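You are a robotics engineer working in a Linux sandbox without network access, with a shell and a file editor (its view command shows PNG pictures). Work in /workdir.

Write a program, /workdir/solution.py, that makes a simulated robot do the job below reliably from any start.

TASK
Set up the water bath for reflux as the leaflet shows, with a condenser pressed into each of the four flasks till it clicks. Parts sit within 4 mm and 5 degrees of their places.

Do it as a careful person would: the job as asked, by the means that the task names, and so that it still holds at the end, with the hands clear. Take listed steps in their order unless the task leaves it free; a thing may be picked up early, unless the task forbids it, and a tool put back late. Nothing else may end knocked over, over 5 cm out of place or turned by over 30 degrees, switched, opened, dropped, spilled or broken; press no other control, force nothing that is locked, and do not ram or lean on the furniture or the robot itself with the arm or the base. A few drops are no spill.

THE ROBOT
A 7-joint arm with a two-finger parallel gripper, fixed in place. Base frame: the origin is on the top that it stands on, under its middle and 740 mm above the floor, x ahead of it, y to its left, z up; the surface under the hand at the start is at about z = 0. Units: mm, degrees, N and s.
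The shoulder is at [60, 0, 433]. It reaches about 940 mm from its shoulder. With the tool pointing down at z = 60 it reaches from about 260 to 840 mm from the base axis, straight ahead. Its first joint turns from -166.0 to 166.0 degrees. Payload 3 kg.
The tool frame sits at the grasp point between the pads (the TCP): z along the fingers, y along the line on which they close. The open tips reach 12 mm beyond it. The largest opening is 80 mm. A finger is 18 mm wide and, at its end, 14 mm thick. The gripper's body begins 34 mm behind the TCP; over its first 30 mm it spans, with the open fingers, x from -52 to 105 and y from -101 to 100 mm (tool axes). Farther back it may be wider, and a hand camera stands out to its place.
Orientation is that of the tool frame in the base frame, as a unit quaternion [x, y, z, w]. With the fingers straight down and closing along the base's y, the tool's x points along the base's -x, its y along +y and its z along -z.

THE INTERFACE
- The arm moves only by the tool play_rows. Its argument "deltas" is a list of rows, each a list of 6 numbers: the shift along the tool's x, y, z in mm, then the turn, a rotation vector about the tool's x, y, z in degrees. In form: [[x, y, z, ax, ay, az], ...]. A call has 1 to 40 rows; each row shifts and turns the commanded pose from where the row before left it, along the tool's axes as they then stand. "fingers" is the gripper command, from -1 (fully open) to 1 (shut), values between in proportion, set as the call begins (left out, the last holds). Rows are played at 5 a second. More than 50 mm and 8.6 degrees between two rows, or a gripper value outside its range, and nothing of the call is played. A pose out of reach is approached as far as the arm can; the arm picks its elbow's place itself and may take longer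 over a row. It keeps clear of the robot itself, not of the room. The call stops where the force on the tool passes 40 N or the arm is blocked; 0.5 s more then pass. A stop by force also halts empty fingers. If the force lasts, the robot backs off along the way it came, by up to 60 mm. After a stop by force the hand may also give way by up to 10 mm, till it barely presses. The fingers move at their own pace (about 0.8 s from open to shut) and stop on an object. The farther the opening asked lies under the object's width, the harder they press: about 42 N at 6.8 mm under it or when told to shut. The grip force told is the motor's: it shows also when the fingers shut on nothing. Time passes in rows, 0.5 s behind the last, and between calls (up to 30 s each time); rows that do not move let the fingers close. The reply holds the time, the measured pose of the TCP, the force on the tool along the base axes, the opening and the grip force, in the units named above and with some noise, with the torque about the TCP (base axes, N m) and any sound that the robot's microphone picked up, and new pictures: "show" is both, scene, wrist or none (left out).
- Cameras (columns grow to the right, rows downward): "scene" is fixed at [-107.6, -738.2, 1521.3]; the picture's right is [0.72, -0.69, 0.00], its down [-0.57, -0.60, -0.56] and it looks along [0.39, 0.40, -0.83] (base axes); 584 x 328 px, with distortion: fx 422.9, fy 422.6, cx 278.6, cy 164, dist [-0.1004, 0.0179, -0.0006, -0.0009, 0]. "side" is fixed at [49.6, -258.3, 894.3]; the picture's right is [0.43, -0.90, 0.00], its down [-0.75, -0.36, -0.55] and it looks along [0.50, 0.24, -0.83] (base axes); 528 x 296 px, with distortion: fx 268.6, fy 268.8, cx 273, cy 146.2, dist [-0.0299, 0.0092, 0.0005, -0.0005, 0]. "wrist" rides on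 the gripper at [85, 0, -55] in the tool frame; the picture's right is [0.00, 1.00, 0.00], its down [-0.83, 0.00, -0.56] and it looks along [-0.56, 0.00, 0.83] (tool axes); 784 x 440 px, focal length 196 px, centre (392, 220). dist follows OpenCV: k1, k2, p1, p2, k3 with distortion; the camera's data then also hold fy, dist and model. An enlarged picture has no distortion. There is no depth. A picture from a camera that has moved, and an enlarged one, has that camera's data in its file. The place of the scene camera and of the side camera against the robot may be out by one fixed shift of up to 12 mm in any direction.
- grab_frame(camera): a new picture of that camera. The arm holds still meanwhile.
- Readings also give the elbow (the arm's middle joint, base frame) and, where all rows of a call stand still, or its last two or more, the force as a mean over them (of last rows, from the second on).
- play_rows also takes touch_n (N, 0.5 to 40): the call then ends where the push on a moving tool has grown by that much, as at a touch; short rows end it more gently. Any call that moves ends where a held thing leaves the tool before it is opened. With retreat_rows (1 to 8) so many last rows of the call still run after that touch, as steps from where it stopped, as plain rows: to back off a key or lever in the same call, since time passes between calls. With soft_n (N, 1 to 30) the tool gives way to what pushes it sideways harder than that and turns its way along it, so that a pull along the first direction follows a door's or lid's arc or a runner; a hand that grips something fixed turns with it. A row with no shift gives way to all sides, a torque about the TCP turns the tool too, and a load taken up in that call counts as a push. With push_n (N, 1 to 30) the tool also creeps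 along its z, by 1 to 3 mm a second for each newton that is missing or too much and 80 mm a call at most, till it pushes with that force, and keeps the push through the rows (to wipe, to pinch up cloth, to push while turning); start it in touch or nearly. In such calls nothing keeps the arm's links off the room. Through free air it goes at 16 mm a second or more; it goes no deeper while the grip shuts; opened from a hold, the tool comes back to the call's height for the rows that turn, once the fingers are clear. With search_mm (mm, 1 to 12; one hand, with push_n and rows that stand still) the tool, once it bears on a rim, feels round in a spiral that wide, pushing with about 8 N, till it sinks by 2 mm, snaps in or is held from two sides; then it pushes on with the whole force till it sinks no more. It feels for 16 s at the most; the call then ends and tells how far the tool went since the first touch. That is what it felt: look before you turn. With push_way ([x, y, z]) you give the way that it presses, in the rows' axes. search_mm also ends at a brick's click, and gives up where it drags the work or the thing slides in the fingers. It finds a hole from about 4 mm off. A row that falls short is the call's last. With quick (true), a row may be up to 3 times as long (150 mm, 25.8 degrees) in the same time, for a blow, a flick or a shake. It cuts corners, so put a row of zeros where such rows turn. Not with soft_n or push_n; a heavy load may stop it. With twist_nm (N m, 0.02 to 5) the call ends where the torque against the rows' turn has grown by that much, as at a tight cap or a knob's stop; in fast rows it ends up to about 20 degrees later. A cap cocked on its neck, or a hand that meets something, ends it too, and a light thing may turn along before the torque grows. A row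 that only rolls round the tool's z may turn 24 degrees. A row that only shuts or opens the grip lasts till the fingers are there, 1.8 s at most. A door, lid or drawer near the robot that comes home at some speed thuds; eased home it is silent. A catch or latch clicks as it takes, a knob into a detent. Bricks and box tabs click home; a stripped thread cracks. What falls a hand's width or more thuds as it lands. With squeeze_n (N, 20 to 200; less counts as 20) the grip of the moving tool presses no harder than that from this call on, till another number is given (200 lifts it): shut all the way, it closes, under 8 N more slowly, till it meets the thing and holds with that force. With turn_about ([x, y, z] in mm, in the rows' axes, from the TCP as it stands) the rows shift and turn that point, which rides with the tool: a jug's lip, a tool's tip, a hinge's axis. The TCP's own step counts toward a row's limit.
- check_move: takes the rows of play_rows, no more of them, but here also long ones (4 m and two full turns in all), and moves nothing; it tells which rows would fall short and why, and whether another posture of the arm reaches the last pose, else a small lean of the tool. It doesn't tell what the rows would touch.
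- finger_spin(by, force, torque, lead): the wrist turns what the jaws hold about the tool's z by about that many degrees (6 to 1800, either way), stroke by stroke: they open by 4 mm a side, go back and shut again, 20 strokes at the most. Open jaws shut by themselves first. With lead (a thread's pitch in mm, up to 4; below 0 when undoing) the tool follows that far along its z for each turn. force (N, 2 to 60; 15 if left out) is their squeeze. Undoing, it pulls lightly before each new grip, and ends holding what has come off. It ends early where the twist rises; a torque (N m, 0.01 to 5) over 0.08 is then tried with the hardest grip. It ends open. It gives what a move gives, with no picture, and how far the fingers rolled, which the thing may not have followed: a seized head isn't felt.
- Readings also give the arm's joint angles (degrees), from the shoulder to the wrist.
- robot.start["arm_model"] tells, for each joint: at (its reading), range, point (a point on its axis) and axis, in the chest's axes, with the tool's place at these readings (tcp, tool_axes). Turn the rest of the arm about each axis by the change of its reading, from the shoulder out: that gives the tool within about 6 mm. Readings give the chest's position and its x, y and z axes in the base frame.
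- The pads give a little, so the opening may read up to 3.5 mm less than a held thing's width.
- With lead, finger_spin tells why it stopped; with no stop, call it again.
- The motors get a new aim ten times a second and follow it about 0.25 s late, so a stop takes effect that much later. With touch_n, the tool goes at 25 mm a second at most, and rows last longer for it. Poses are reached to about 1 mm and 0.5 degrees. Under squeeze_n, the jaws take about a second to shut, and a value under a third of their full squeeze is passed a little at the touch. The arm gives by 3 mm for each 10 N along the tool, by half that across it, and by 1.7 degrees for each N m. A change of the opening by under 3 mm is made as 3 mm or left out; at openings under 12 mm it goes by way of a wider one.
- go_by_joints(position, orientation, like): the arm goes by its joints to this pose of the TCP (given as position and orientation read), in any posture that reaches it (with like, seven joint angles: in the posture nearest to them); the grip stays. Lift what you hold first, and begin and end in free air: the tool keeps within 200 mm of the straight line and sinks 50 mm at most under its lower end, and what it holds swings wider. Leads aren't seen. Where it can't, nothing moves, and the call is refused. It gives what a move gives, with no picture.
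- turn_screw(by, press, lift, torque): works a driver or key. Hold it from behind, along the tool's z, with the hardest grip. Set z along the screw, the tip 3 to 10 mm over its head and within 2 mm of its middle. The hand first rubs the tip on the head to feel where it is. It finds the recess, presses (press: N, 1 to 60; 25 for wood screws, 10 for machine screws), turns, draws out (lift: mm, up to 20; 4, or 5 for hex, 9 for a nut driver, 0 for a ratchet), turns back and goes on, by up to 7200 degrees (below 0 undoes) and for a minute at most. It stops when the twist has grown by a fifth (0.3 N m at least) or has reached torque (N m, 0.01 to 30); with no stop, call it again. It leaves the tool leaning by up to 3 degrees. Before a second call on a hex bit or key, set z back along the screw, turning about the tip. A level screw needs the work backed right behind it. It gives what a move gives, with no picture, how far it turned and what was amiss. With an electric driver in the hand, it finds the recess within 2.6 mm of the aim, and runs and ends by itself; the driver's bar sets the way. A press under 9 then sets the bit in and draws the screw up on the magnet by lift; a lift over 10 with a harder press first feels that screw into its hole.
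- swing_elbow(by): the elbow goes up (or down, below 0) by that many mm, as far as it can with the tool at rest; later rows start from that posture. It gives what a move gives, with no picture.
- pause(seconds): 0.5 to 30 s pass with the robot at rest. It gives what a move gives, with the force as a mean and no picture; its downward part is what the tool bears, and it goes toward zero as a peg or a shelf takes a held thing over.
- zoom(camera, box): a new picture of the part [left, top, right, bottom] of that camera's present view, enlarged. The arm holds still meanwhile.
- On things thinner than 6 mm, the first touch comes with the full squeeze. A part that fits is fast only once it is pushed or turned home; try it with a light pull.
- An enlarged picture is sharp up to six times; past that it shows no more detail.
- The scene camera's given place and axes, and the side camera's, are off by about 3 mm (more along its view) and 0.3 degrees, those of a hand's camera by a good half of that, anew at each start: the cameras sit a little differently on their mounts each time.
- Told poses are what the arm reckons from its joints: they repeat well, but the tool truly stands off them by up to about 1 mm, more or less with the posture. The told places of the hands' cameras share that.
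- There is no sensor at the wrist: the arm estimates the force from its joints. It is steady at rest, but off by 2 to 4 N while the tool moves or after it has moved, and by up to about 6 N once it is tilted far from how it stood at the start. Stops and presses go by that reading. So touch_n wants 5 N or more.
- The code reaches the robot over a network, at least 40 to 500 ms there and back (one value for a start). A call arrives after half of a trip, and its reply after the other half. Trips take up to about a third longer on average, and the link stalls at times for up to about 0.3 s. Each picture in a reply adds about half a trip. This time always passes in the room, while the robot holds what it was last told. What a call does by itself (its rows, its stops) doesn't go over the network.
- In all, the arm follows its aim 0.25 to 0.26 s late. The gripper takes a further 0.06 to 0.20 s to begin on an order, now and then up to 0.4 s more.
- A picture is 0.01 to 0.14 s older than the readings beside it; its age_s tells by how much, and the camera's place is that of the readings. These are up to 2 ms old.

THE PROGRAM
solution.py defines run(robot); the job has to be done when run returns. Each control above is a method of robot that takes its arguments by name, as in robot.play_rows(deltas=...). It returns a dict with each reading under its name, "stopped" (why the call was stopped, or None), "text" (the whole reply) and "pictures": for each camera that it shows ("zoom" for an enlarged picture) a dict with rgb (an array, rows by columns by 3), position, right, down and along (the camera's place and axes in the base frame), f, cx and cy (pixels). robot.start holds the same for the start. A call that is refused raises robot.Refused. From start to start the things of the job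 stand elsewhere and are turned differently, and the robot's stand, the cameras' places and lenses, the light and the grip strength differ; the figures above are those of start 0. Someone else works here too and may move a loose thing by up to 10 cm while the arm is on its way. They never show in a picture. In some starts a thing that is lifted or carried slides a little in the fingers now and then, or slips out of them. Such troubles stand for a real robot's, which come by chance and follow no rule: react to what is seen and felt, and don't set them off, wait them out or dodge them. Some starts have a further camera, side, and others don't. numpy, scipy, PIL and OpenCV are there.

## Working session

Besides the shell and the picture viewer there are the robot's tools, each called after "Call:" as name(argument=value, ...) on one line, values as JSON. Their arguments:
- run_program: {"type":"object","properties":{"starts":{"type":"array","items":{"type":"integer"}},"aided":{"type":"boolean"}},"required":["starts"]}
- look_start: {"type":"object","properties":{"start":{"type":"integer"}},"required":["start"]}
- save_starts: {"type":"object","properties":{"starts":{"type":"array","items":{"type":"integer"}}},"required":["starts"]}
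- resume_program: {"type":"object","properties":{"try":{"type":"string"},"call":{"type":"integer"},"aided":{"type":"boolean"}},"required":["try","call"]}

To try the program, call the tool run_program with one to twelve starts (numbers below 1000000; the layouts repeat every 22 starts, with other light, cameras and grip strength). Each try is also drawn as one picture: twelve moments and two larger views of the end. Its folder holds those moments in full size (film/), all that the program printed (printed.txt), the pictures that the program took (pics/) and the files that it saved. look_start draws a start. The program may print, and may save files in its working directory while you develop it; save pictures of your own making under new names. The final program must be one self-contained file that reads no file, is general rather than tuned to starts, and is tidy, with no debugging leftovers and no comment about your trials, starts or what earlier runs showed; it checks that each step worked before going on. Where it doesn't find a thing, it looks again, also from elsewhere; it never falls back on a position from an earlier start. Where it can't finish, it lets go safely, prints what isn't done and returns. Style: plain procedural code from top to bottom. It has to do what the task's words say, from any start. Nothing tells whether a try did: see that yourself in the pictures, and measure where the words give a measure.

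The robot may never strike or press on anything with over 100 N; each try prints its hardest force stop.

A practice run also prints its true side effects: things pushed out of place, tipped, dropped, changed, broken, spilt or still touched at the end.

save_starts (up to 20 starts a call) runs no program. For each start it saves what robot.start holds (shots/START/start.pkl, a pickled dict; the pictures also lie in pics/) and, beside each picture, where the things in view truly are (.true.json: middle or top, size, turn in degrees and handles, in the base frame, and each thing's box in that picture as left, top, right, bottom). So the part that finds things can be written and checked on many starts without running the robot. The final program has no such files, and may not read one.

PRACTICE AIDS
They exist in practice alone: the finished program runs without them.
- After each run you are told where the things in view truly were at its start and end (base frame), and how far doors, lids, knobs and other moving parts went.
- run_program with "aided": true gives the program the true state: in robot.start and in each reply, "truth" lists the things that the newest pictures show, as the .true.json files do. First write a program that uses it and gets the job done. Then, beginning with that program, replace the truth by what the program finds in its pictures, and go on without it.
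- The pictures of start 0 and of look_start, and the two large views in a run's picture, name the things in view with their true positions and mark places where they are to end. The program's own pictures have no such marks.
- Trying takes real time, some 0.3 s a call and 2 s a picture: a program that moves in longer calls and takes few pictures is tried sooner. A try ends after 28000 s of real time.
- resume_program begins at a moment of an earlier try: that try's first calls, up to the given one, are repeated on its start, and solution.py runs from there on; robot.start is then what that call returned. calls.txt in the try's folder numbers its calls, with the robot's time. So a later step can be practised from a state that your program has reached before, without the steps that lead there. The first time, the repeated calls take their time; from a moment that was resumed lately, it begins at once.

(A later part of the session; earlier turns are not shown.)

Call:
run_program(starts=[67,68,69,70,71,72,73,74,75,76,77,79], aided=true)

```text
start 67: the program ran to its end; ended at 746 s after 476 calls; force stops 0; side effects: none; picture: runs/023_start67/film.png
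truly, at the start (base frame, mm): flask rack middle [56.0, 318.0, 36.0], turned 51.0 degrees; bath cover middle [239.0, 156.0, 18.0], turned 47.0 degrees; reflux flask middle [456.0, 473.0, 55.0], turned -108.0 degrees; cover ring middle [404.0, 248.0, 12.0], turned -141.0 degrees; reflux flask middle [515.0, 586.0, 55.0], turned -99.0 degrees; cover ring middle [464.0, 327.0, 12.0], turned -135.0 degrees; reflux flask middle [614.0, 661.0, 55.0], turned -140.0 degrees; cover ring middle [570.0, 401.0, 12.0], turned -134.0 degrees; reflux flask middle [724.0, 564.0, 55.0], turned -145.0 degrees; cover ring middle [638.0, 483.0, 12.0], turned -144.0 degrees; bath thermometer middle [466.0, 710.0, 101.0], turned -155.0 degrees; air condenser middle [280.0, 625.0, 124.0], turned -155.0 degrees; air condenser middle [325.0, 645.0, 124.0], turned -155.0 degrees; air condenser middle [371.0, 666.0, 124.0], turned -155.0 degrees; air condenser middle [416.0, 687.0, 124.0], turned -155.0 degrees
truly, at the end (base frame, mm): flask rack middle [304.0, 419.0, 62.0], turned 45.0 degrees; bath cover middle [304.0, 418.0, 117.0], turned 45.0 degrees; reflux flask middle [303.0, 480.0, 85.0], turned -50.0 degrees; cover ring middle [366.0, 418.0, 115.0], turned -123.0 degrees; reflux flask middle [367.0, 416.0, 85.0], turned -82.0 degrees; cover ring middle [304.0, 481.0, 115.0], turned -111.0 degrees; reflux flask middle [241.0, 417.0, 85.0], turned 14.0 degrees; cover ring middle [242.0, 417.0, 115.0], turned -105.0 degrees; reflux flask middle [304.0, 356.0, 85.0], turned -52.0 degrees; cover ring middle [305.0, 356.0, 115.0], turned -129.0 degrees; bath thermometer middle [251.0, 471.0, 148.0], turned -150.0 degrees; air condenser middle [303.0, 480.0, 202.0], turned -163.0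 degrees; air condenser middle [367.0, 416.0, 202.0], turned -170.0 degrees; air condenser middle [241.0, 417.0, 202.0], turned -154.0 degrees; air condenser middle [304.0, 356.0, 202.0], turned -163.0 degrees

start 68: the program ran to its end; ended at 780 s after 494 calls; force stops 0; side effects: none; picture: runs/023_start68/film.png
truly, at the start (base frame, mm): flask rack middle [308.0, 192.0, 36.0], turned 0.0 degrees; bath cover middle [267.0, -39.0, 18.0], turned 6.0 degrees; reflux flask middle [695.0, 24.0, 55.0], turned -179.0 degrees; cover ring middle [447.0, -116.0, 12.0], turned -178.0 degrees; reflux flask middle [782.0, 34.0, 55.0], turned 166.0 degrees; cover ring middle [565.0, -100.0, 12.0], turned -177.0 degrees; reflux flask middle [928.0, 15.0, 55.0], turned -177.0 degrees; cover ring middle [676.0, -85.0, 12.0], turned -160.0 degrees; reflux flask middle [923.0, -109.0, 55.0], turned 168.0 degrees; cover ring middle [813.0, -104.0, 12.0], turned -164.0 degrees; bath thermometer middle [886.0, 230.0, 101.0], turned -161.0 degrees; air condenser middle [692.0, 162.0, 124.0], turned -161.0 degrees; air condenser middle [739.0, 178.0, 124.0], turned -161.0 degrees; air condenser middle [787.0, 195.0, 124.0], turned -161.0 degrees; air condenser middle [834.0, 211.0, 124.0], turned -161.0 degrees; leaflet middle [475.0, 415.0, 133.0], turned -2.0 degrees
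truly, at the end (base frame, mm): flask rack middle [511.0, 80.0, 62.0], turned 0.0 degrees; bath cover middle [510.0, 79.0, 117.0], turned 0.0 degrees; reflux flask middle [553.0, 124.0, 85.0], turned -167.0 degrees; cover ring middle [466.0, 124.0, 115.0], turned -145.0 degrees; reflux flask middle [554.0, 37.0, 85.0], turned 168.0 degrees; cover ring middle [554.0, 124.0, 115.0], turned -152.0 degrees; reflux flask middle [465.0, 123.0, 85.0], turned -90.0 degrees; cover ring middle [554.0, 36.0, 115.0], turned -147.0 degrees; reflux flask middle [466.0, 37.0, 85.0], turned -96.0 degrees; cover ring middle [466.0, 36.0, 115.0], turned -150.0 degrees; bath thermometer middle [510.0, 155.0, 148.0], turned -28.0 degrees; air condenser middle [553.0, 124.0, 202.0], turned -173.0 degrees; air condenser middle [554.0, 37.0, 202.0], turned -141.0 degrees; air condenser middle [465.0, 123.0, 202.0], turned -159.0 degrees; air condenser middle [466.0, 37.0, 202.0], turned -172.0 degrees
325  550s TROUBLE text=stopped in row 8: the held thing left the tool; the commanded pose is now the measured

start 69: the program ran to its end; ended at 1085 s after 580 calls; force stops 1, the hardest at 44 N; side effects: none; picture: runs/023_start69/film.png
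truly, at the start (base frame, mm): flask rack middle [257.0, 181.0, 36.0], turned -8.0 degrees; bath cover middle [259.0, -41.0, 18.0], turned -3.0 degrees; reflux flask middle [691.0, 66.0, 55.0], turned -155.0 degrees; cover ring middle [439.0, -84.0, 12.0], turned 156.0 degrees; reflux flask middle [795.0, 18.0, 55.0], turned -164.0 degrees; cover ring middle [562.0, -108.0, 12.0], turned -165.0 degrees; reflux flask middle [887.0, 39.0, 55.0], turned -179.0 degrees; cover ring middle [676.0, -67.0, 12.0], turned -169.0 degrees; reflux flask middle [921.0, -84.0, 55.0], turned -165.0 degrees; cover ring middle [804.0, -107.0, 12.0], turned -177.0 degrees; bath thermometer middle [932.0, 166.0, 101.0], turned 177.0 degrees; air condenser middle [727.0, 176.0, 124.0], turned 177.0 degrees; air condenser middle [777.0, 174.0, 124.0], turned 177.0 degrees; air condenser middle [827.0, 171.0, 124.0], turned 177.0 degrees; air condenser middle [877.0, 169.0, 124.0], turned 177.0 degrees; leaflet middle [456.0, 398.0, 133.0], turned -1.0 degrees
truly, at the end (base frame, mm): flask rack middle [511.0, 81.0, 62.0], turned 0.0 degrees; bath cover middle [511.0, 80.0, 117.0], turned -1.0 degrees; reflux flask middle [562.0, 129.0, 92.0], turned -104.0 degrees; cover ring middle [462.0, 123.0, 118.0], turned 150.0 degrees; reflux flask middle [552.0, 35.0, 86.0], turned 176.0 degrees; cover ring middle [558.0, 126.0, 120.0], turned -135.0 degrees; reflux flask middle [465.0, 124.0, 85.0], turned -154.0 degrees; cover ring middle [549.0, 34.0, 118.0], turned -117.0 degrees; reflux flask middle [466.0, 37.0, 85.0], turned -62.0 degrees; cover ring middle [467.0, 37.0, 115.0], turned 178.0 degrees; bath thermometer middle [511.0, 156.0, 148.0], turned 4.0 degrees; air condenser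 middle [537.0, 115.0, 206.0], turned -176.0 degrees; air condenser middle [549.0, 34.0, 203.0], turned 166.0 degrees; air condenser middle [686.0, 335.0, 13.0], turned 165.0 degrees; air condenser middle [463.0, 124.0, 202.0], turned 141.0 degrees; condenser holder middle [832.0, 171.0, 31.0], turned -3.0 degrees
115  236s TROUBLE text=it is not where it was
366  703s TROUBLE text=stopped in row 3: the force on the tool passed its limit at 44 N (the readings are from
489  926s TROUBLE text=the arm fell short
539 1015s TROUBLE text=it is not where it was
547 1027s TROUBLE text=it is not where it was
555 1040s TROUBLE text=it is not where it was
563 1053s TROUBLE text=it is not where it was
571 1066s TROUBLE text=it is not where it was
579 1082s TROUBLE text=it is not where it was
Stopped: a condenser is not in place: it is not where it was. Not in place: 1 x condenser

start 70: the program ran to its end; ended at 702 s after 468 calls; force stops 0; side effects: none; picture: runs/023_start70/film.png
truly, at the start (base frame, mm): flask rack middle [308.0, -34.0, 36.0], turned 1.0 degrees; bath cover middle [216.0, -252.0, 18.0], turned -3.0 degrees; reflux flask middle [676.0, -177.0, 55.0], turned 170.0 degrees; cover ring middle [436.0, -296.0, 12.0], turned 155.0 degrees; reflux flask middle [783.0, -164.0, 55.0], turned -169.0 degrees; cover ring middle [571.0, -271.0, 12.0], turned -176.0 degrees; reflux flask middle [900.0, -184.0, 55.0], turned -177.0 degrees; cover ring middle [681.0, -311.0, 12.0], turned -173.0 degrees; reflux flask middle [892.0, -295.0, 55.0], turned -159.0 degrees; cover ring middle [793.0, -309.0, 12.0], turned 176.0 degrees; bath thermometer middle [900.0, -43.0, 101.0], turned -175.0 degrees; air condenser middle [696.0, -61.0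, 124.0], turned -175.0 degrees; air condenser middle [746.0, -57.0, 124.0], turned -175.0 degrees; air condenser middle [795.0, -53.0, 124.0], turned -175.0 degrees; air condenser middle [845.0, -48.0, 124.0], turned -175.0 degrees; leaflet middle [471.0, 174.0, 133.0], turned 0.0 degrees
truly, at the end (base frame, mm): flask rack middle [510.0, -121.0, 62.0], turned 0.0 degrees; bath cover middle [510.0, -121.0, 117.0], turned 0.0 degrees; reflux flask middle [552.0, -164.0, 85.0], turned -162.0 degrees; cover ring middle [554.0, -166.0, 115.0], turned 175.0 degrees; reflux flask middle [553.0, -76.0, 85.0], turned -166.0 degrees; cover ring middle [554.0, -77.0, 115.0], turned -158.0 degrees; reflux flask middle [465.0, -164.0, 85.0], turned -139.0 degrees; cover ring middle [465.0, -165.0, 115.0], turned -169.0 degrees; reflux flask middle [465.0, -78.0, 85.0], turned -83.0 degrees; cover ring middle [467.0, -77.0, 115.0], turned -172.0 degrees; bath thermometer middle [510.0, -45.0, 148.0], turned -73.0 degrees; air condenser middle [552.0, -164.0, 202.0], turned 172.0 degrees; air condenser middle [553.0, -76.0, 202.0], turned 137.0 degrees; air condenser middle [465.0, -164.0, 202.0], turned 167.0 degrees; air condenser middle [465.0, -78.0, 202.0], turned 178.0 degrees; leaflet middle [471.0, 174.0, 133.0], turned 0.0 degrees

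start 71: the program ran to its end; ended at 962 s after 488 calls; force stops 0; side effects: none; picture: runs/023_start71/film.png
truly, at the start (base frame, mm): flask rack middle [255.0, 190.0, 36.0], turned 3.0 degrees; bath cover middle [236.0, -30.0, 18.0], turned 0.0 degrees; reflux flask middle [668.0, 5.0, 55.0], turned 162.0 degrees; cover ring middle [415.0, -112.0, 12.0], turned -171.0 degrees; reflux flask middle [779.0, -7.0, 55.0], turned 180.0 degrees; cover ring middle [540.0, -79.0, 12.0], turned 170.0 degrees; reflux flask middle [916.0, 6.0, 55.0], turned -169.0 degrees; cover ring middle [664.0, -117.0, 12.0], turned -171.0 degrees; reflux flask middle [889.0, -89.0, 55.0], turned 165.0 degrees; cover ring middle [767.0, -98.0, 12.0], turned 174.0 degrees; bath thermometer middle [861.0, 130.0, 101.0], turned 161.0 degrees; air condenser middle [668.0, 197.0, 124.0], turned 161.0 degrees; air condenser middle [715.0, 180.0, 124.0], turned 161.0 degrees; air condenser middle [762.0, 164.0, 124.0], turned 161.0 degrees; air condenser middle [810.0, 148.0, 124.0], turned 161.0 degrees
truly, at the end (base frame, mm): flask rack middle [510.0, 79.0, 62.0], turned -1.0 degrees; bath cover middle [511.0, 80.0, 117.0], turned 0.0 degrees; reflux flask middle [553.0, 123.0, 85.0], turned -140.0 degrees; cover ring middle [466.0, 125.0, 115.0], turned -137.0 degrees; reflux flask middle [554.0, 36.0, 85.0], turned 170.0 degrees; cover ring middle [554.0, 124.0, 115.0], turned -152.0 degrees; reflux flask middle [465.0, 36.0, 85.0], turned -86.0 degrees; cover ring middle [554.0, 37.0, 115.0], turned -156.0 degrees; reflux flask middle [466.0, 123.0, 85.0], turned 39.0 degrees; cover ring middle [467.0, 37.0, 115.0], turned -173.0 degrees; bath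 thermometer middle [510.0, 156.0, 148.0], turned 176.0 degrees; air condenser middle [553.0, 123.0, 202.0], turned 157.0 degrees; air condenser middle [554.0, 36.0, 202.0], turned 138.0 degrees; air condenser middle [466.0, 123.0, 202.0], turned 165.0 degrees; air condenser middle [465.0, 36.0, 202.0], turned 155.0 degrees
294  617s TROUBLE text=it is not where it was

start 72: the program ran to its end; ended at 1022 s after 612 calls; force stops 0; side effects: none; picture: runs/023_start72/film.png
truly, at the start (base frame, mm): flask rack middle [290.0, 184.0, 36.0], turned -4.0 degrees; bath cover middle [270.0, -43.0, 18.0], turned -8.0 degrees; reflux flask middle [667.0, 62.0, 55.0], turned 168.0 degrees; cover ring middle [448.0, -93.0, 12.0], turned -179.0 degrees; reflux flask middle [774.0, 76.0, 55.0], turned -163.0 degrees; cover ring middle [552.0, -84.0, 12.0], turned -166.0 degrees; reflux flask middle [918.0, 123.0, 55.0], turned 156.0 degrees; cover ring middle [681.0, -50.0, 12.0], turned -169.0 degrees; reflux flask middle [937.0, -11.0, 55.0], turned -168.0 degrees; cover ring middle [826.0, -53.0, 12.0], turned 145.0 degrees; bath thermometer middle [787.0, 214.0, 101.0], turned 175.0 degrees; air condenser middle [583.0, 232.0, 124.0], turned 175.0 degrees; air condenser middle [632.0, 228.0, 124.0], turned 175.0 degrees; air condenser middle [682.0, 223.0, 124.0], turned 175.0 degrees; air condenser middle [732.0, 219.0, 124.0], turned 175.0 degrees
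truly, at the end (base frame, mm): flask rack middle [511.0, 80.0, 62.0], turned 0.0 degrees; bath cover middle [510.0, 80.0, 117.0], turned 0.0 degrees; reflux flask middle [553.0, 124.0, 85.0], turned -138.0 degrees; cover ring middle [554.0, 125.0, 115.0], turned -152.0 degrees; reflux flask middle [553.0, 36.0, 85.0], turned -165.0 degrees; cover ring middle [467.0, 36.0, 115.0], turned -142.0 degrees; reflux flask middle [467.0, 123.0, 85.0], turned -69.0 degrees; cover ring middle [465.0, 124.0, 115.0], turned -141.0 degrees; reflux flask middle [466.0, 36.0, 85.0], turned -83.0 degrees; cover ring middle [555.0, 36.0, 115.0], turned 154.0 degrees; bath thermometer middle [510.0, 155.0, 148.0], turned 177.0 degrees; air condenser middle [553.0, 124.0, 202.0], turned 165.0 degrees; air condenser middle [553.0, 36.0, 202.0], turned 132.0 degrees; air condenser middle [467.0, 123.0, 202.0], turned 171.0 degrees; air condenser middle [466.0, 36.0, 202.0], turned 161.0 degrees
194  369s TROUBLE text=it does not sit in its place
235  432s TROUBLE text=stopped in row 4: the held thing left the tool; the commanded pose is now the measured 
252  457s TROUBLE text=stopped in row 4: the held thing left the tool; the commanded pose is now the measured 
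324  570s TROUBLE text=stopped in row 4: the held thing left the tool; the commanded pose is now the measured 
447  785s TROUBLE text=it does not go into its place

start 73: the program ran to its end; ended at 730 s after 476 calls; force stops 0; side effects: none; picture: runs/023_start73/film.png
truly, at the start (base frame, mm): flask rack middle [239.0, 192.0, 36.0], turned 7.0 degrees; bath cover middle [264.0, -59.0, 18.0], turned 2.0 degrees; reflux flask middle [677.0, 38.0, 55.0], turned 165.0 degrees; cover ring middle [454.0, -94.0, 12.0], turned 172.0 degrees; reflux flask middle [792.0, 16.0, 55.0], turned -179.0 degrees; cover ring middle [559.0, -115.0, 12.0], turned -178.0 degrees; reflux flask middle [922.0, 15.0, 55.0], turned 176.0 degrees; cover ring middle [680.0, -60.0, 12.0], turned 173.0 degrees; reflux flask middle [883.0, -109.0, 55.0], turned 157.0 degrees; cover ring middle [785.0, -83.0, 12.0], turned 179.0 degrees; bath thermometer middle [885.0, 181.0, 101.0], turned -172.0 degrees; air condenser middle [682.0, 153.0, 124.0], turned -172.0 degrees; air condenser middle [732.0, 159.0, 124.0], turned -172.0 degrees; air condenser middle [781.0, 166.0, 124.0], turned -172.0 degrees; air condenser middle [831.0, 173.0, 124.0], turned -172.0 degrees; leaflet middle [588.0, 379.0, 133.0], turned 3.0 degrees
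truly, at the end (base frame, mm): flask rack middle [510.0, 80.0, 62.0], turned 0.0 degrees; bath cover middle [511.0, 80.0, 117.0], turned 0.0 degrees; reflux flask middle [553.0, 123.0, 85.0], turned -169.0 degrees; cover ring middle [466.0, 124.0, 115.0], turned -158.0 degrees; reflux flask middle [555.0, 36.0, 85.0], turned -175.0 degrees; cover ring middle [554.0, 124.0, 115.0], turned -153.0 degrees; reflux flask middle [467.0, 36.0, 85.0], turned -102.0 degrees; cover ring middle [555.0, 36.0, 115.0], turned -177.0 degrees; reflux flask middle [465.0, 124.0, 85.0], turned 32.0 degrees; cover ring middle [467.0, 36.0, 115.0], turned -169.0 degrees; bath thermometer middle [511.0, 156.0, 148.0], turned -108.0 degrees; air condenser middle [553.0, 123.0, 202.0], turned -171.0 degrees; air condenser middle [555.0, 36.0, 202.0], turned -151.0 degrees; air condenser middle [465.0, 124.0, 202.0], turned -168.0 degrees; air condenser middle [467.0, 36.0, 202.0], turned -179.0 degrees
196  347s TROUBLE text=it is not where it was

start 74: the program ran to its end; ended at 740 s after 474 calls; force stops 0; side effects: none; picture: runs/023_start74/film.png
truly, at the start (base frame, mm): flask rack middle [248.0, 195.0, 36.0], turned -2.0 degrees; bath cover middle [281.0, -10.0, 18.0], turned 0.0 degrees; reflux flask middle [670.0, 134.0, 55.0], turned 164.0 degrees; cover ring middle [451.0, -87.0, 12.0], turned -170.0 degrees; reflux flask middle [780.0, 106.0, 55.0], turned 166.0 degrees; cover ring middle [560.0, -73.0, 12.0], turned 175.0 degrees; reflux flask middle [903.0, 77.0, 55.0], turned -174.0 degrees; cover ring middle [671.0, -124.0, 12.0], turned -180.0 degrees; reflux flask middle [933.0, -11.0, 55.0], turned 177.0 degrees; cover ring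 middle [705.0, -18.0, 12.0], turned 180.0 degrees; bath thermometer middle [816.0, 245.0, 101.0], turned -178.0 degrees; air condenser middle [611.0, 236.0, 124.0], turned -178.0 degrees; air condenser middle [661.0, 238.0, 124.0], turned -178.0 degrees; air condenser middle [711.0, 240.0, 124.0], turned -178.0 degrees; air condenser middle [761.0, 242.0, 124.0], turned -178.0 degrees; leaflet middle [475.0, 404.0, 133.0], turned -1.0 degrees
truly, at the end (base frame, mm): flask rack middle [509.0, 79.0, 62.0], turned 1.0 degrees; bath cover middle [509.0, 80.0, 117.0], turned 0.0 degrees; reflux flask middle [551.0, 124.0, 85.0], turned 163.0 degrees; cover ring middle [465.0, 125.0, 115.0], turned -140.0 degrees; reflux flask middle [552.0, 35.0, 85.0], turned 162.0 degrees; cover ring middle [553.0, 124.0, 115.0], turned -162.0 degrees; reflux flask middle [466.0, 124.0, 85.0], turned -6.0 degrees; cover ring middle [553.0, 36.0, 115.0], turned -164.0 degrees; reflux flask middle [466.0, 37.0, 85.0], turned -93.0 degrees; cover ring middle [465.0, 37.0, 115.0], turned -174.0 degrees; bath thermometer middle [509.0, 156.0, 148.0], turned 177.0 degrees; air condenser middle [551.0, 124.0, 202.0], turned 173.0 degrees; air condenser middle [552.0, 35.0, 202.0], turned 135.0 degrees; air condenser middle [466.0, 124.0, 202.0], turned 179.0 degrees; air condenser middle [466.0, 37.0, 202.0], turned 168.0 degrees

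start 75: the program ran to its end; ended at 785 s after 493 calls; force stops 0; side effects: none; picture: runs/023_start75/film.png
truly, at the start (base frame, mm): flask rack middle [272.0, 174.0, 36.0], turned 3.0 degrees; bath cover middle [246.0, -46.0, 18.0], turned 4.0 degrees; reflux flask middle [671.0, 77.0, 55.0], turned 160.0 degrees; cover ring middle [436.0, -71.0, 12.0], turned -163.0 degrees; reflux flask middle [796.0, 23.0, 55.0], turned 174.0 degrees; cover ring middle [547.0, -123.0, 12.0], turned 180.0 degrees; reflux flask middle [913.0, 35.0, 55.0], turned -166.0 degrees; cover ring middle [663.0, -119.0, 12.0], turned 176.0 degrees; reflux flask middle [931.0, -111.0, 55.0], turned -175.0 degrees; cover ring middle [792.0, -107.0, 12.0], turned 179.0 degrees; bath thermometer middle [916.0, 183.0, 101.0], turned 177.0 degrees; air condenser middle [711.0, 195.0, 124.0], turned 177.0 degrees; air condenser middle [761.0, 192.0, 124.0], turned 177.0 degrees; air condenser middle [811.0, 189.0, 124.0], turned 177.0 degrees; air condenser middle [861.0, 186.0, 124.0], turned 177.0 degrees
truly, at the end (base frame, mm): flask rack middle [510.0, 80.0, 62.0], turned 0.0 degrees; bath cover middle [511.0, 80.0, 117.0], turned 0.0 degrees; reflux flask middle [553.0, 124.0, 85.0], turned -163.0 degrees; cover ring middle [467.0, 124.0, 115.0], turned -76.0 degrees; reflux flask middle [553.0, 37.0, 85.0], turned 161.0 degrees; cover ring middle [555.0, 125.0, 115.0], turned -152.0 degrees; reflux flask middle [464.0, 125.0, 85.0], turned -14.0 degrees; cover ring middle [555.0, 37.0, 115.0], turned -168.0 degrees; reflux flask middle [466.0, 37.0, 85.0], turned -81.0 degrees; cover ring middle [467.0, 37.0, 115.0], turned -167.0 degrees;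 bath thermometer middle [511.0, 156.0, 148.0], turned -2.0 degrees; air condenser middle [553.0, 124.0, 202.0], turned 174.0 degrees; air condenser middle [553.0, 37.0, 202.0], turned 136.0 degrees; air condenser middle [464.0, 125.0, 202.0], turned 173.0 degrees; air condenser middle [466.0, 37.0, 202.0], turned -145.0 degrees
181  319s TROUBLE text=stopped in row 3: the held thing left the tool; the commanded pose is now the measured

start 76: the program ran to its end; ended at 789 s after 497 calls; force stops 0; side effects: none; picture: runs/023_start76/film.png
truly, at the start (base frame, mm): flask rack middle [297.0, 193.0, 36.0], turned 1.0 degrees; bath cover middle [281.0, -20.0, 18.0], turned 1.0 degrees; reflux flask middle [691.0, 8.0, 55.0], turned 167.0 degrees; cover ring middle [463.0, -77.0, 12.0], turned 179.0 degrees; reflux flask middle [787.0, -2.0, 55.0], turned 180.0 degrees; cover ring middle [562.0, -91.0, 12.0], turned 177.0 degrees; reflux flask middle [923.0, 26.0, 55.0], turned 149.0 degrees; cover ring middle [679.0, -96.0, 12.0], turned -174.0 degrees; reflux flask middle [931.0, -91.0, 55.0], turned -177.0 degrees; cover ring middle [804.0, -111.0, 12.0], turned 169.0 degrees; bath thermometer middle [930.0, 214.0, 101.0], turned -163.0 degrees; air condenser middle [735.0, 153.0, 124.0], turned -163.0 degrees; air condenser middle [782.0, 168.0, 124.0], turned -163.0 degrees; air condenser middle [830.0, 182.0, 124.0], turned -163.0 degrees; air condenser middle [878.0, 197.0, 124.0], turned -163.0 degrees
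truly, at the end (base frame, mm): flask rack middle [512.0, 81.0, 62.0], turned 0.0 degrees; bath cover middle [511.0, 81.0, 117.0], turned 0.0 degrees; reflux flask middle [555.0, 123.0, 85.0], turned -150.0 degrees; cover ring middle [467.0, 126.0, 115.0], turned -108.0 degrees; reflux flask middle [554.0, 37.0, 85.0], turned 170.0 degrees; cover ring middle [555.0, 125.0, 115.0], turned -158.0 degrees; reflux flask middle [466.0, 125.0, 85.0], turned -129.0 degrees; cover ring middle [555.0, 37.0, 115.0], turned -161.0 degrees; reflux flask middle [467.0, 37.0, 85.0], turned -81.0 degrees; cover ring middle [467.0, 37.0, 115.0], turned -178.0 degrees; bath thermometer middle [512.0, 156.0, 148.0], turned 35.0 degrees; air condenser middle [555.0, 123.0, 202.0], turned -176.0 degrees; air condenser middle [554.0, 37.0, 202.0], turned -142.0 degrees; air condenser middle [466.0, 125.0, 202.0], turned -160.0 degrees; air condenser middle [467.0, 37.0, 202.0], turned -126.0 degrees

start 77: the program ran to its end; ended at 732 s after 472 calls; force stops 0; side effects: none; picture: runs/023_start77/film.png
truly, at the start (base frame, mm): flask rack middle [67.0, -824.0, 36.0], turned 94.0 degrees; bath cover middle [308.0, -787.0, 18.0], turned 92.0 degrees; reflux flask middle [162.0, -392.0, 55.0], turned -119.0 degrees; cover ring middle [320.0, -614.0, 12.0], turned -90.0 degrees; reflux flask middle [159.0, -269.0, 55.0], turned -84.0 degrees; cover ring middle [327.0, -498.0, 12.0], turned -86.0 degrees; reflux flask middle [225.0, -147.0, 55.0], turned -101.0 degrees; cover ring middle [360.0, -381.0, 12.0], turned -107.0 degrees; reflux flask middle [363.0, -181.0, 55.0], turned -92.0 degrees; cover ring middle [347.0, -269.0, 12.0], turned -90.0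 degrees; bath thermometer middle [58.0, -192.0, 101.0], turned -89.0 degrees; air condenser middle [61.0, -397.0, 124.0], turned -89.0 degrees; air condenser middle [60.0, -347.0, 124.0], turned -89.0 degrees; air condenser middle [60.0, -297.0, 124.0], turned -89.0 degrees; air condenser middle [59.0, -247.0, 124.0], turned -89.0 degrees; condenser holder middle [60.0, -292.0, 31.0], turned 91.0 degrees
truly, at the end (base frame, mm): flask rack middle [169.0, -541.0, 62.0], turned 90.0 degrees; bath cover middle [169.0, -540.0, 117.0], turned 90.0 degrees; reflux flask middle [214.0, -585.0, 85.0], turned -89.0 degrees; cover ring middle [125.0, -496.0, 115.0], turned -87.0 degrees; reflux flask middle [215.0, -496.0, 85.0], turned -92.0 degrees; cover ring middle [125.0, -584.0, 115.0], turned -77.0 degrees; reflux flask middle [127.0, -496.0, 85.0], turned 170.0 degrees; cover ring middle [214.0, -584.0, 115.0], turned -131.0 degrees; reflux flask middle [126.0, -583.0, 85.0], turned -145.0 degrees; cover ring middle [214.0, -496.0, 115.0], turned -120.0 degrees; bath thermometer middle [94.0, -540.0, 148.0], turned -72.0 degrees; air condenser middle [214.0, -585.0, 202.0], turned -75.0 degrees; air condenser middle [126.0, -583.0, 202.0], turned -53.0 degrees; air condenser middle [215.0, -496.0, 202.0], turned -72.0 degrees; air condenser middle [127.0, -496.0, 202.0], turned -129.0 degrees; leaflet middle [-158.0, -453.0, 133.0], turned 85.0 degrees
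167  284s TROUBLE text=it is not where it was

start 79: the program ran to its end; ended at 783 s after 473 calls; force stops 0; side effects: none; picture: runs/023_start79/film.png
truly, at the start (base frame, mm): flask rack middle [51.0, -821.0, 36.0], turned 86.0 degrees; bath cover middle [274.0, -796.0, 18.0], turned 96.0 degrees; reflux flask middle [236.0, -378.0, 55.0], turned -62.0 degrees; cover ring middle [341.0, -611.0, 12.0], turned -97.0 degrees; reflux flask middle [215.0, -262.0, 55.0], turned -101.0 degrees; cover ring middle [345.0, -492.0, 12.0], turned -72.0 degrees; reflux flask middle [220.0, -119.0, 55.0], turned -98.0 degrees; cover ring middle [355.0, -368.0, 12.0], turned -84.0 degrees; reflux flask middle [355.0, -126.0, 55.0], turned -69.0 degrees; cover ring middle [341.0, -242.0, 12.0], turned -81.0 degrees; bath thermometer middle [104.0, -184.0, 101.0], turned -113.0 degrees; air condenser middle [25.0, -373.0, 124.0], turned -113.0 degrees; air condenser middle [44.0, -327.0, 124.0], turned -113.0 degrees; air condenser middle [64.0, -281.0, 124.0], turned -113.0 degrees; air condenser middle [83.0, -235.0, 124.0], turned -113.0 degrees; leaflet middle [-164.0, -526.0, 133.0], turned 91.0 degrees
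truly, at the end (base frame, mm): flask rack middle [169.0, -540.0, 62.0], turned 90.0 degrees; bath cover middle [169.0, -539.0, 117.0], turned 90.0 degrees; reflux flask middle [213.0, -585.0, 85.0], turned -117.0 degrees; cover ring middle [125.0, -496.0, 115.0], turned -69.0 degrees; reflux flask middle [213.0, -496.0, 85.0], turned -85.0 degrees; cover ring middle [213.0, -584.0, 115.0], turned -72.0 degrees; reflux flask middle [126.0, -495.0, 85.0], turned 106.0 degrees; cover ring middle [126.0, -584.0, 115.0], turned -116.0 degrees; reflux flask middle [125.0, -584.0, 85.0], turned -128.0 degrees; cover ring middle [213.0, -495.0, 115.0], turned -113.0 degrees; bath thermometer middle [94.0, -539.0, 148.0], turned -171.0 degrees; air condenser middle [213.0, -585.0, 202.0], turned -93.0 degrees; air condenser middle [125.0, -584.0, 202.0], turned -44.0 degrees; air condenser middle [213.0, -496.0, 202.0], turned -141.0 degrees; air condenser middle [126.0, -495.0, 202.0], turned -158.0 degrees; leaflet middle [-164.0, -526.0, 133.0], turned 91.0 degrees
```

```bash
cd /workdir; awk '($1>=335 && $1<=545) || /stop:/' runs/023_start69/log.txt | grep -v "press\|stock" | cut -c1-230
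```

```text
338  660s plan grip=[180.0, 0.0, 153.0, 0.0] cost=9.93 want=[15.0, 27.0, 0.0, 87.0, -0.0, 66.0, -165.0]
342  666s hover condenser true[727, 176, 124] tilt0 err[2.0, 0.5, -0.0] lean 0.0 moved[2.1, 0.4, 0.0] score=0.55
345  672s grip condenser true[727, 176, 124] tilt0 err[1.9, 0.0, -0.0] lean 0.0 gap 20.5 F[2.0, 3.0, 5.0] lag[-0.0, -0.9, 0.5]
350  680s hand condenser true[551, 124, 276] tilt0 err[2.3, -0.1, 0.5] lean 0.4 moved[-0.5, 0.4, -0.0] score=0.79
351  680s sight flask true[554, 123, 85] tilt0 err[0.4, 0.5, 0.0] lean 0.0 moved[0.3, 0.2, 0.0] score=0.72 shown=0.48
352  684s entry condenser lean 0.2 togoal[0.1, 0.0, 36.6] gap 20.3 F[2.0, 0.0, 3.0] lag[-0.2, -0.5, 0.3]
357  690s down condenser true[554, 123, 203] tilt0 err[0.7, 0.4, 0.7] lean 0.2 togoal[0.5, 0.2, 1.7] gap 20.3 F[1.0, 2.0, 3.0] lag[0.0, 0.0, 0.0] text=TOUCH sway=0.0
    362 heard: snap
   stop: 363 play_rows stopped in row 3: the force on the tool passed its limit at 44 N (the readings are from after the stop); the commanded pose is now the measured one
364  699s TROUBLE condenser true[568, 135, 204] tilt8 err[-13.3, -11.6, -0.3] gap 0.0 F[1.0, 3.0, 0.0] lag[0.0, 0.0, 0.0] text=stopped in row 3: the force on the tool passed its limit at 44 N (the readings are from after the stop)
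366  703s TROUBLE text=stopped in row 3: the force on the tool passed its limit at 44 N (the readings are from after the stop); the commanded pose is now the measured one
367  705s plan grip=[134.0, 0.0, 153.0, 0.0] cost=8.0 want=[14.0, -4.0, 0.0, 129.0, 0.0, 55.0, -120.0]
371  709s hover condenser true[562, 128, 203] tilt3 err[-2.5, -2.3, 0.7] lean 0.2 moved[4.7, 2.3, 0.0] score=0.59
374  715s grip condenser true[562, 128, 203] tilt3 err[-2.8, -2.3, 0.5] lean 0.2 gap 20.3 F[-0.0, 2.0, 6.0] lag[-0.2, -0.6, 0.1]
377  719s set condenser true[554, 124, 202] tilt0 err[0.3, 0.2, 1.1] lean 0.6 togoal[0.8, 0.8, 1.1] gap 20.2 F[1.0, 3.0, 2.0] lag[0.0, 0.0, 0.0]
380  723s after condenser true[555, 125, 202] tilt1 err[0.6, -0.4, 0.8] lean 0.6 moved[1.5, 0.6, 0.8] togoal[0.6, 0.2, 0.8] score=0.9
384  729s plan grip=[179.0, 0.0, 153.0, 0.0] cost=10.15 want=[14.0, 38.0, 0.0, 70.0, -0.0, 73.0, -165.0]
388  736s hover condenser true[777, 174, 124] tilt0 err[1.8, 0.2, -0.0] lean 0.0 moved[2.1, 0.7, 0.0] score=0.63
391  742s grip condenser true[777, 174, 124] tilt0 err[1.7, -0.2, -1.1] lean 0.0 gap 20.7 F[2.0, 3.0, 3.0] lag[-0.5, -0.2, -0.6]
397  753s hand condenser true[553, 37, 277] tilt0 err[0.4, -0.0, -0.9] lean 0.1 moved[-0.8, 0.7, 0.0] score=0.83
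398  753s sight flask true[550, 33, 86] tilt1 err[3.2, 0.2, -1.0] lean 0.0 moved[-0.8, -2.7, 0.0] score=0.71 shown=0.45
399  757s entry condenser lean 0.1 togoal[0.1, -0.2, 36.7] gap 20.7 F[1.0, 2.0, 2.0] lag[-0.0, 0.2, 0.3]
402  760s down condenser true[553, 33, 228] tilt0 err[0.1, 0.8, -1.6] lean 0.2 togoal[-0.3, 0.9, 24.4] gap 20.7 F[2.0, 1.0, 2.0] lag[0.0, 0.0, 0.0] text=TOUCH sway=0.0
404  763s hand condenser true[553, 33, 278] tilt0 err[1.0, 0.6, -0.6] lean 0.2 moved[1.1, -0.3, -0.2] score=0.82
405  763s sight flask true[551, 33, 85] tilt0 err[3.6, 0.6, 0.0] lean 0.0 moved[0.6, -2.3, 0.0] score=0.78 shown=0.45
406  767s entry condenser lean 0.2 togoal[0.0, -0.6, 36.4] gap 20.7 F[0.0, 2.0, 3.0] lag[0.2, -0.6, 1.4]
411  781s down condenser true[552, 33, 203] tilt1 err[3.2, 0.2, -0.6] lean 0.2 togoal[0.9, -0.3, 0.4] gap 20.7 F[0.0, 2.0, 4.0] lag[0.0, 0.0, 0.0] text=TOUCH sway=1.2
    416 heard: snap
419  791s set condenser true[552, 35, 202] tilt0 err[1.7, 0.4, -0.8] lean 0.3 togoal[-0.2, -1.1, -0.8] gap 20.7 F[2.0, 0.0, 2.0] lag[0.0, 0.0, 0.0]
422  795s after condenser true[551, 35, 202] tilt0 err[0.9, -0.1, -0.0] lean 0.0 moved[-2.3, -1.4, 0.0] togoal[-2.1, -1.1, 0.0] score=0.83
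426  802s plan grip=[178.0, 0.0, 153.0, 0.0] cost=9.79 want=[13.0, 57.0, -0.0, 36.0, 0.0, 87.0, -165.0]
430  809s hover condenser true[827, 171, 124] tilt0 err[1.6, 0.8, -0.0] lean 0.0 moved[1.7, 0.8, 0.0] score=0.63
433  815s grip condenser true[827, 171, 124] tilt0 err[1.6, 0.8, 0.1] lean 0.1 gap 20.5 F[2.0, 3.0, 4.0] lag[-0.8, -0.5, 0.7]
441  830s hand condenser true[496, 125, 286] tilt32 err[-7.5, -0.4, -5.1] lean 20.0 moved[22.4, 0.9, 4.3] score=0.42
442  830s sight flask true[462, 122, 86] tilt1 err[3.1, 0.4, -1.0] lean 0.0 moved[-0.6, -1.2, 0.0] score=0.74 shown=0.45
443  834s entry condenser lean 0.3 togoal[0.2, -0.4, 36.5] gap 20.5 F[2.0, 2.0, 2.0] lag[-0.8, -0.7, 0.5]
447  838s down condenser true[496, 124, 227] tilt33 err[-30.5, -1.9, -9.0] lean 0.2 togoal[0.6, -0.2, 16.0] gap 20.5 F[1.0, 2.0, 3.0] lag[0.0, 0.0, 0.0] text=TOUCH sway=0.0
449  841s hand condenser true[496, 124, 286] tilt33 err[-18.3, -1.7, -8.6] lean 11.5 moved[12.6, 0.1, 0.7] score=0.38
450  841s sight flask true[462, 122, 85] tilt1 err[3.5, 0.2, 0.0] lean 0.0 moved[-0.1, -1.4, 0.0] score=0.69 shown=0.45
451  845s entry condenser lean 0.3 togoal[-0.5, 0.0, 35.5] gap 20.5 F[2.0, 0.0, 3.0] lag[-0.4, 0.1, -0.4]
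455  856s down condenser true[497, 124, 228] tilt33 err[-31.3, -1.8, -9.9] lean 0.3 togoal[-0.2, 0.2, 16.1] gap 20.5 F[1.0, 3.0, 3.0] lag[0.0, 0.0, 0.0] text=TOUCH sway=1.2
457  859s hand condenser true[496, 124, 286] tilt33 err[-8.0, -1.0, -5.6] lean 20.1 moved[22.7, 1.0, 3.6] score=0.46
458  859s sight flask true[463, 122, 85] tilt0 err[2.6, 1.6, 0.0] lean 0.0 moved[0.0, 0.0, 0.0] score=0.0 shown=0.0
459  864s entry condenser lean 0.3 togoal[1.2, 0.1, 35.9] gap 20.5 F[1.0, 1.0, 3.0] lag[0.2, 0.1, 0.3]
464  878s down condenser true[477, 124, 198] tilt14 err[-10.3, -0.2, -2.8] lean 0.5 togoal[1.6, 0.8, -6.8] gap 20.5 F[0.0, 4.0, 7.0] lag[0.8, 0.3, 1.5] text=None sway=1.9
479  899s TROUBLE condenser true[477, 124, 267] tilt15 err[-10.3, -0.2, -71.8] gap 20.7 F[1.0, 4.0, -1.0] lag[0.0, 0.0, 0.0] text=the arm fell short
480  899s hand condenser true[477, 124, 267] tilt15 err[2.5, -0.0, -2.4] lean 12.1 moved[14.4, 1.6, 1.3] score=0.68
483  910s hand condenser true[874, 173, 185] tilt50 err[3.1, 0.2, -2.5] lean 46.9 moved[10.7, -0.8, 9.2] score=0.72
484  913s entry condenser lean 40.8 togoal[99.8, 1.0, 74.9] gap 20.5 F[3.0, 2.0, 2.0] lag[-1.1, 7.0, 3.9]
486  921s down condenser true[841, 165, 181] tilt49 err[-6.8, -0.3, -10.8] lean 32.7 togoal[53.1, -6.1, 60.1] gap 20.5 F[3.0, 5.0, 2.0] lag[0.0, 0.0, 0.0] text=the arm fell short sway=0.0
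489  926s TROUBLE text=the arm fell short
493  934s plan grip=[-3.0, 14.0, 153.0, 0.0] cost=25.26 want=[14.0, 56.0, -3.0, 42.0, -2.0, 69.0, 16.0]
497  940s hover condenser true[877, 169, 124] tilt0 err[-1.9, 0.5, -0.0] lean 0.0 moved[-1.9, 0.6, 0.0] score=0.87
500  946s grip condenser true[877, 169, 124] tilt0 err[-1.9, 0.9, 0.1] lean 0.0 gap 20.5 F[2.0, 1.0, 3.0] lag[-0.1, 0.1, 0.1]
507  960s hand condenser true[472, 120, 277] tilt6 err[0.3, 1.1, -1.3] lean 5.8 moved[6.3, -3.2, -1.4] score=0.78
508  960s sight flask true[463, 123, 87] tilt4 err[0.7, 0.0, -2.0] lean 0.0 moved[-1.9, -0.6, 0.0] score=0.55 shown=0.53
509  964s entry condenser lean 1.4 togoal[0.7, 0.1, 36.4] gap 20.7 F[3.0, 1.0, 2.0] lag[-0.6, 0.3, 0.8]
512  967s down condenser true[465, 121, 229] tilt1 err[-0.7, 1.3, -0.9] lean 1.4 togoal[-0.0, 0.5, 26.1] gap 20.7 F[1.0, 2.0, 3.0] lag[0.0, 0.0, 0.0] text=TOUCH sway=0.0
514  970s hand condenser true[464, 121, 277] tilt1 err[-0.7, 1.2, -1.7] lean 1.1 moved[-0.2, 0.1, -0.1] score=0.9
515  970s sight flask true[464, 124, 86] tilt2 err[-0.3, -0.9, -1.0] lean 0.0 moved[-2.0, -0.5, 0.0] score=0.8 shown=0.5
516  973s entry condenser lean 1.2 togoal[0.4, 0.1, 35.6] gap 20.5 F[1.0, 3.0, 3.0] lag[-0.2, -0.1, 0.0]
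521  987s down condenser true[464, 121, 204] tilt1 err[-0.8, 1.8, -1.3] lean 1.2 togoal[0.7, 1.2, 0.8] gap 20.5 F[0.0, 2.0, 3.0] lag[0.0, 0.0, 0.0] text=TOUCH sway=1.2
    525 heard: snap
528  996s set condenser true[464, 121, 202] tilt1 err[0.3, 1.8, -0.8] lean 1.1 togoal[-0.9, -0.3, -0.8] gap 20.5 F[-0.0, 1.0, 1.0] lag[0.0, 0.0, 0.0]
531 1000s after condenser true[463, 124, 202] tilt1 err[-0.8, 1.3, 1.1] lean 1.0 moved[-4.1, 0.9, 1.1] togoal[-2.5, 0.6, 1.1] score=0.81
535 1006s plan grip=[148.0, 0.0, 153.0, 0.0] cost=8.67 want=[13.0, 57.0, -0.0, 35.0, 0.0, 87.0, -135.0]
539 1015s hover condenser true[686, 335, 13] tilt92 err[133.1, -162.8, 111.0] lean 0.0 moved[-7.9, 0.8, 0.0] score=0.19
539 1015s TROUBLE text=it is not where it was
543 1021s plan grip=[148.0, 0.0, 153.0, 0.0] cost=8.67 want=[13.0, 57.0, 0.0, 36.0, -0.0, 87.0, -135.0]
```

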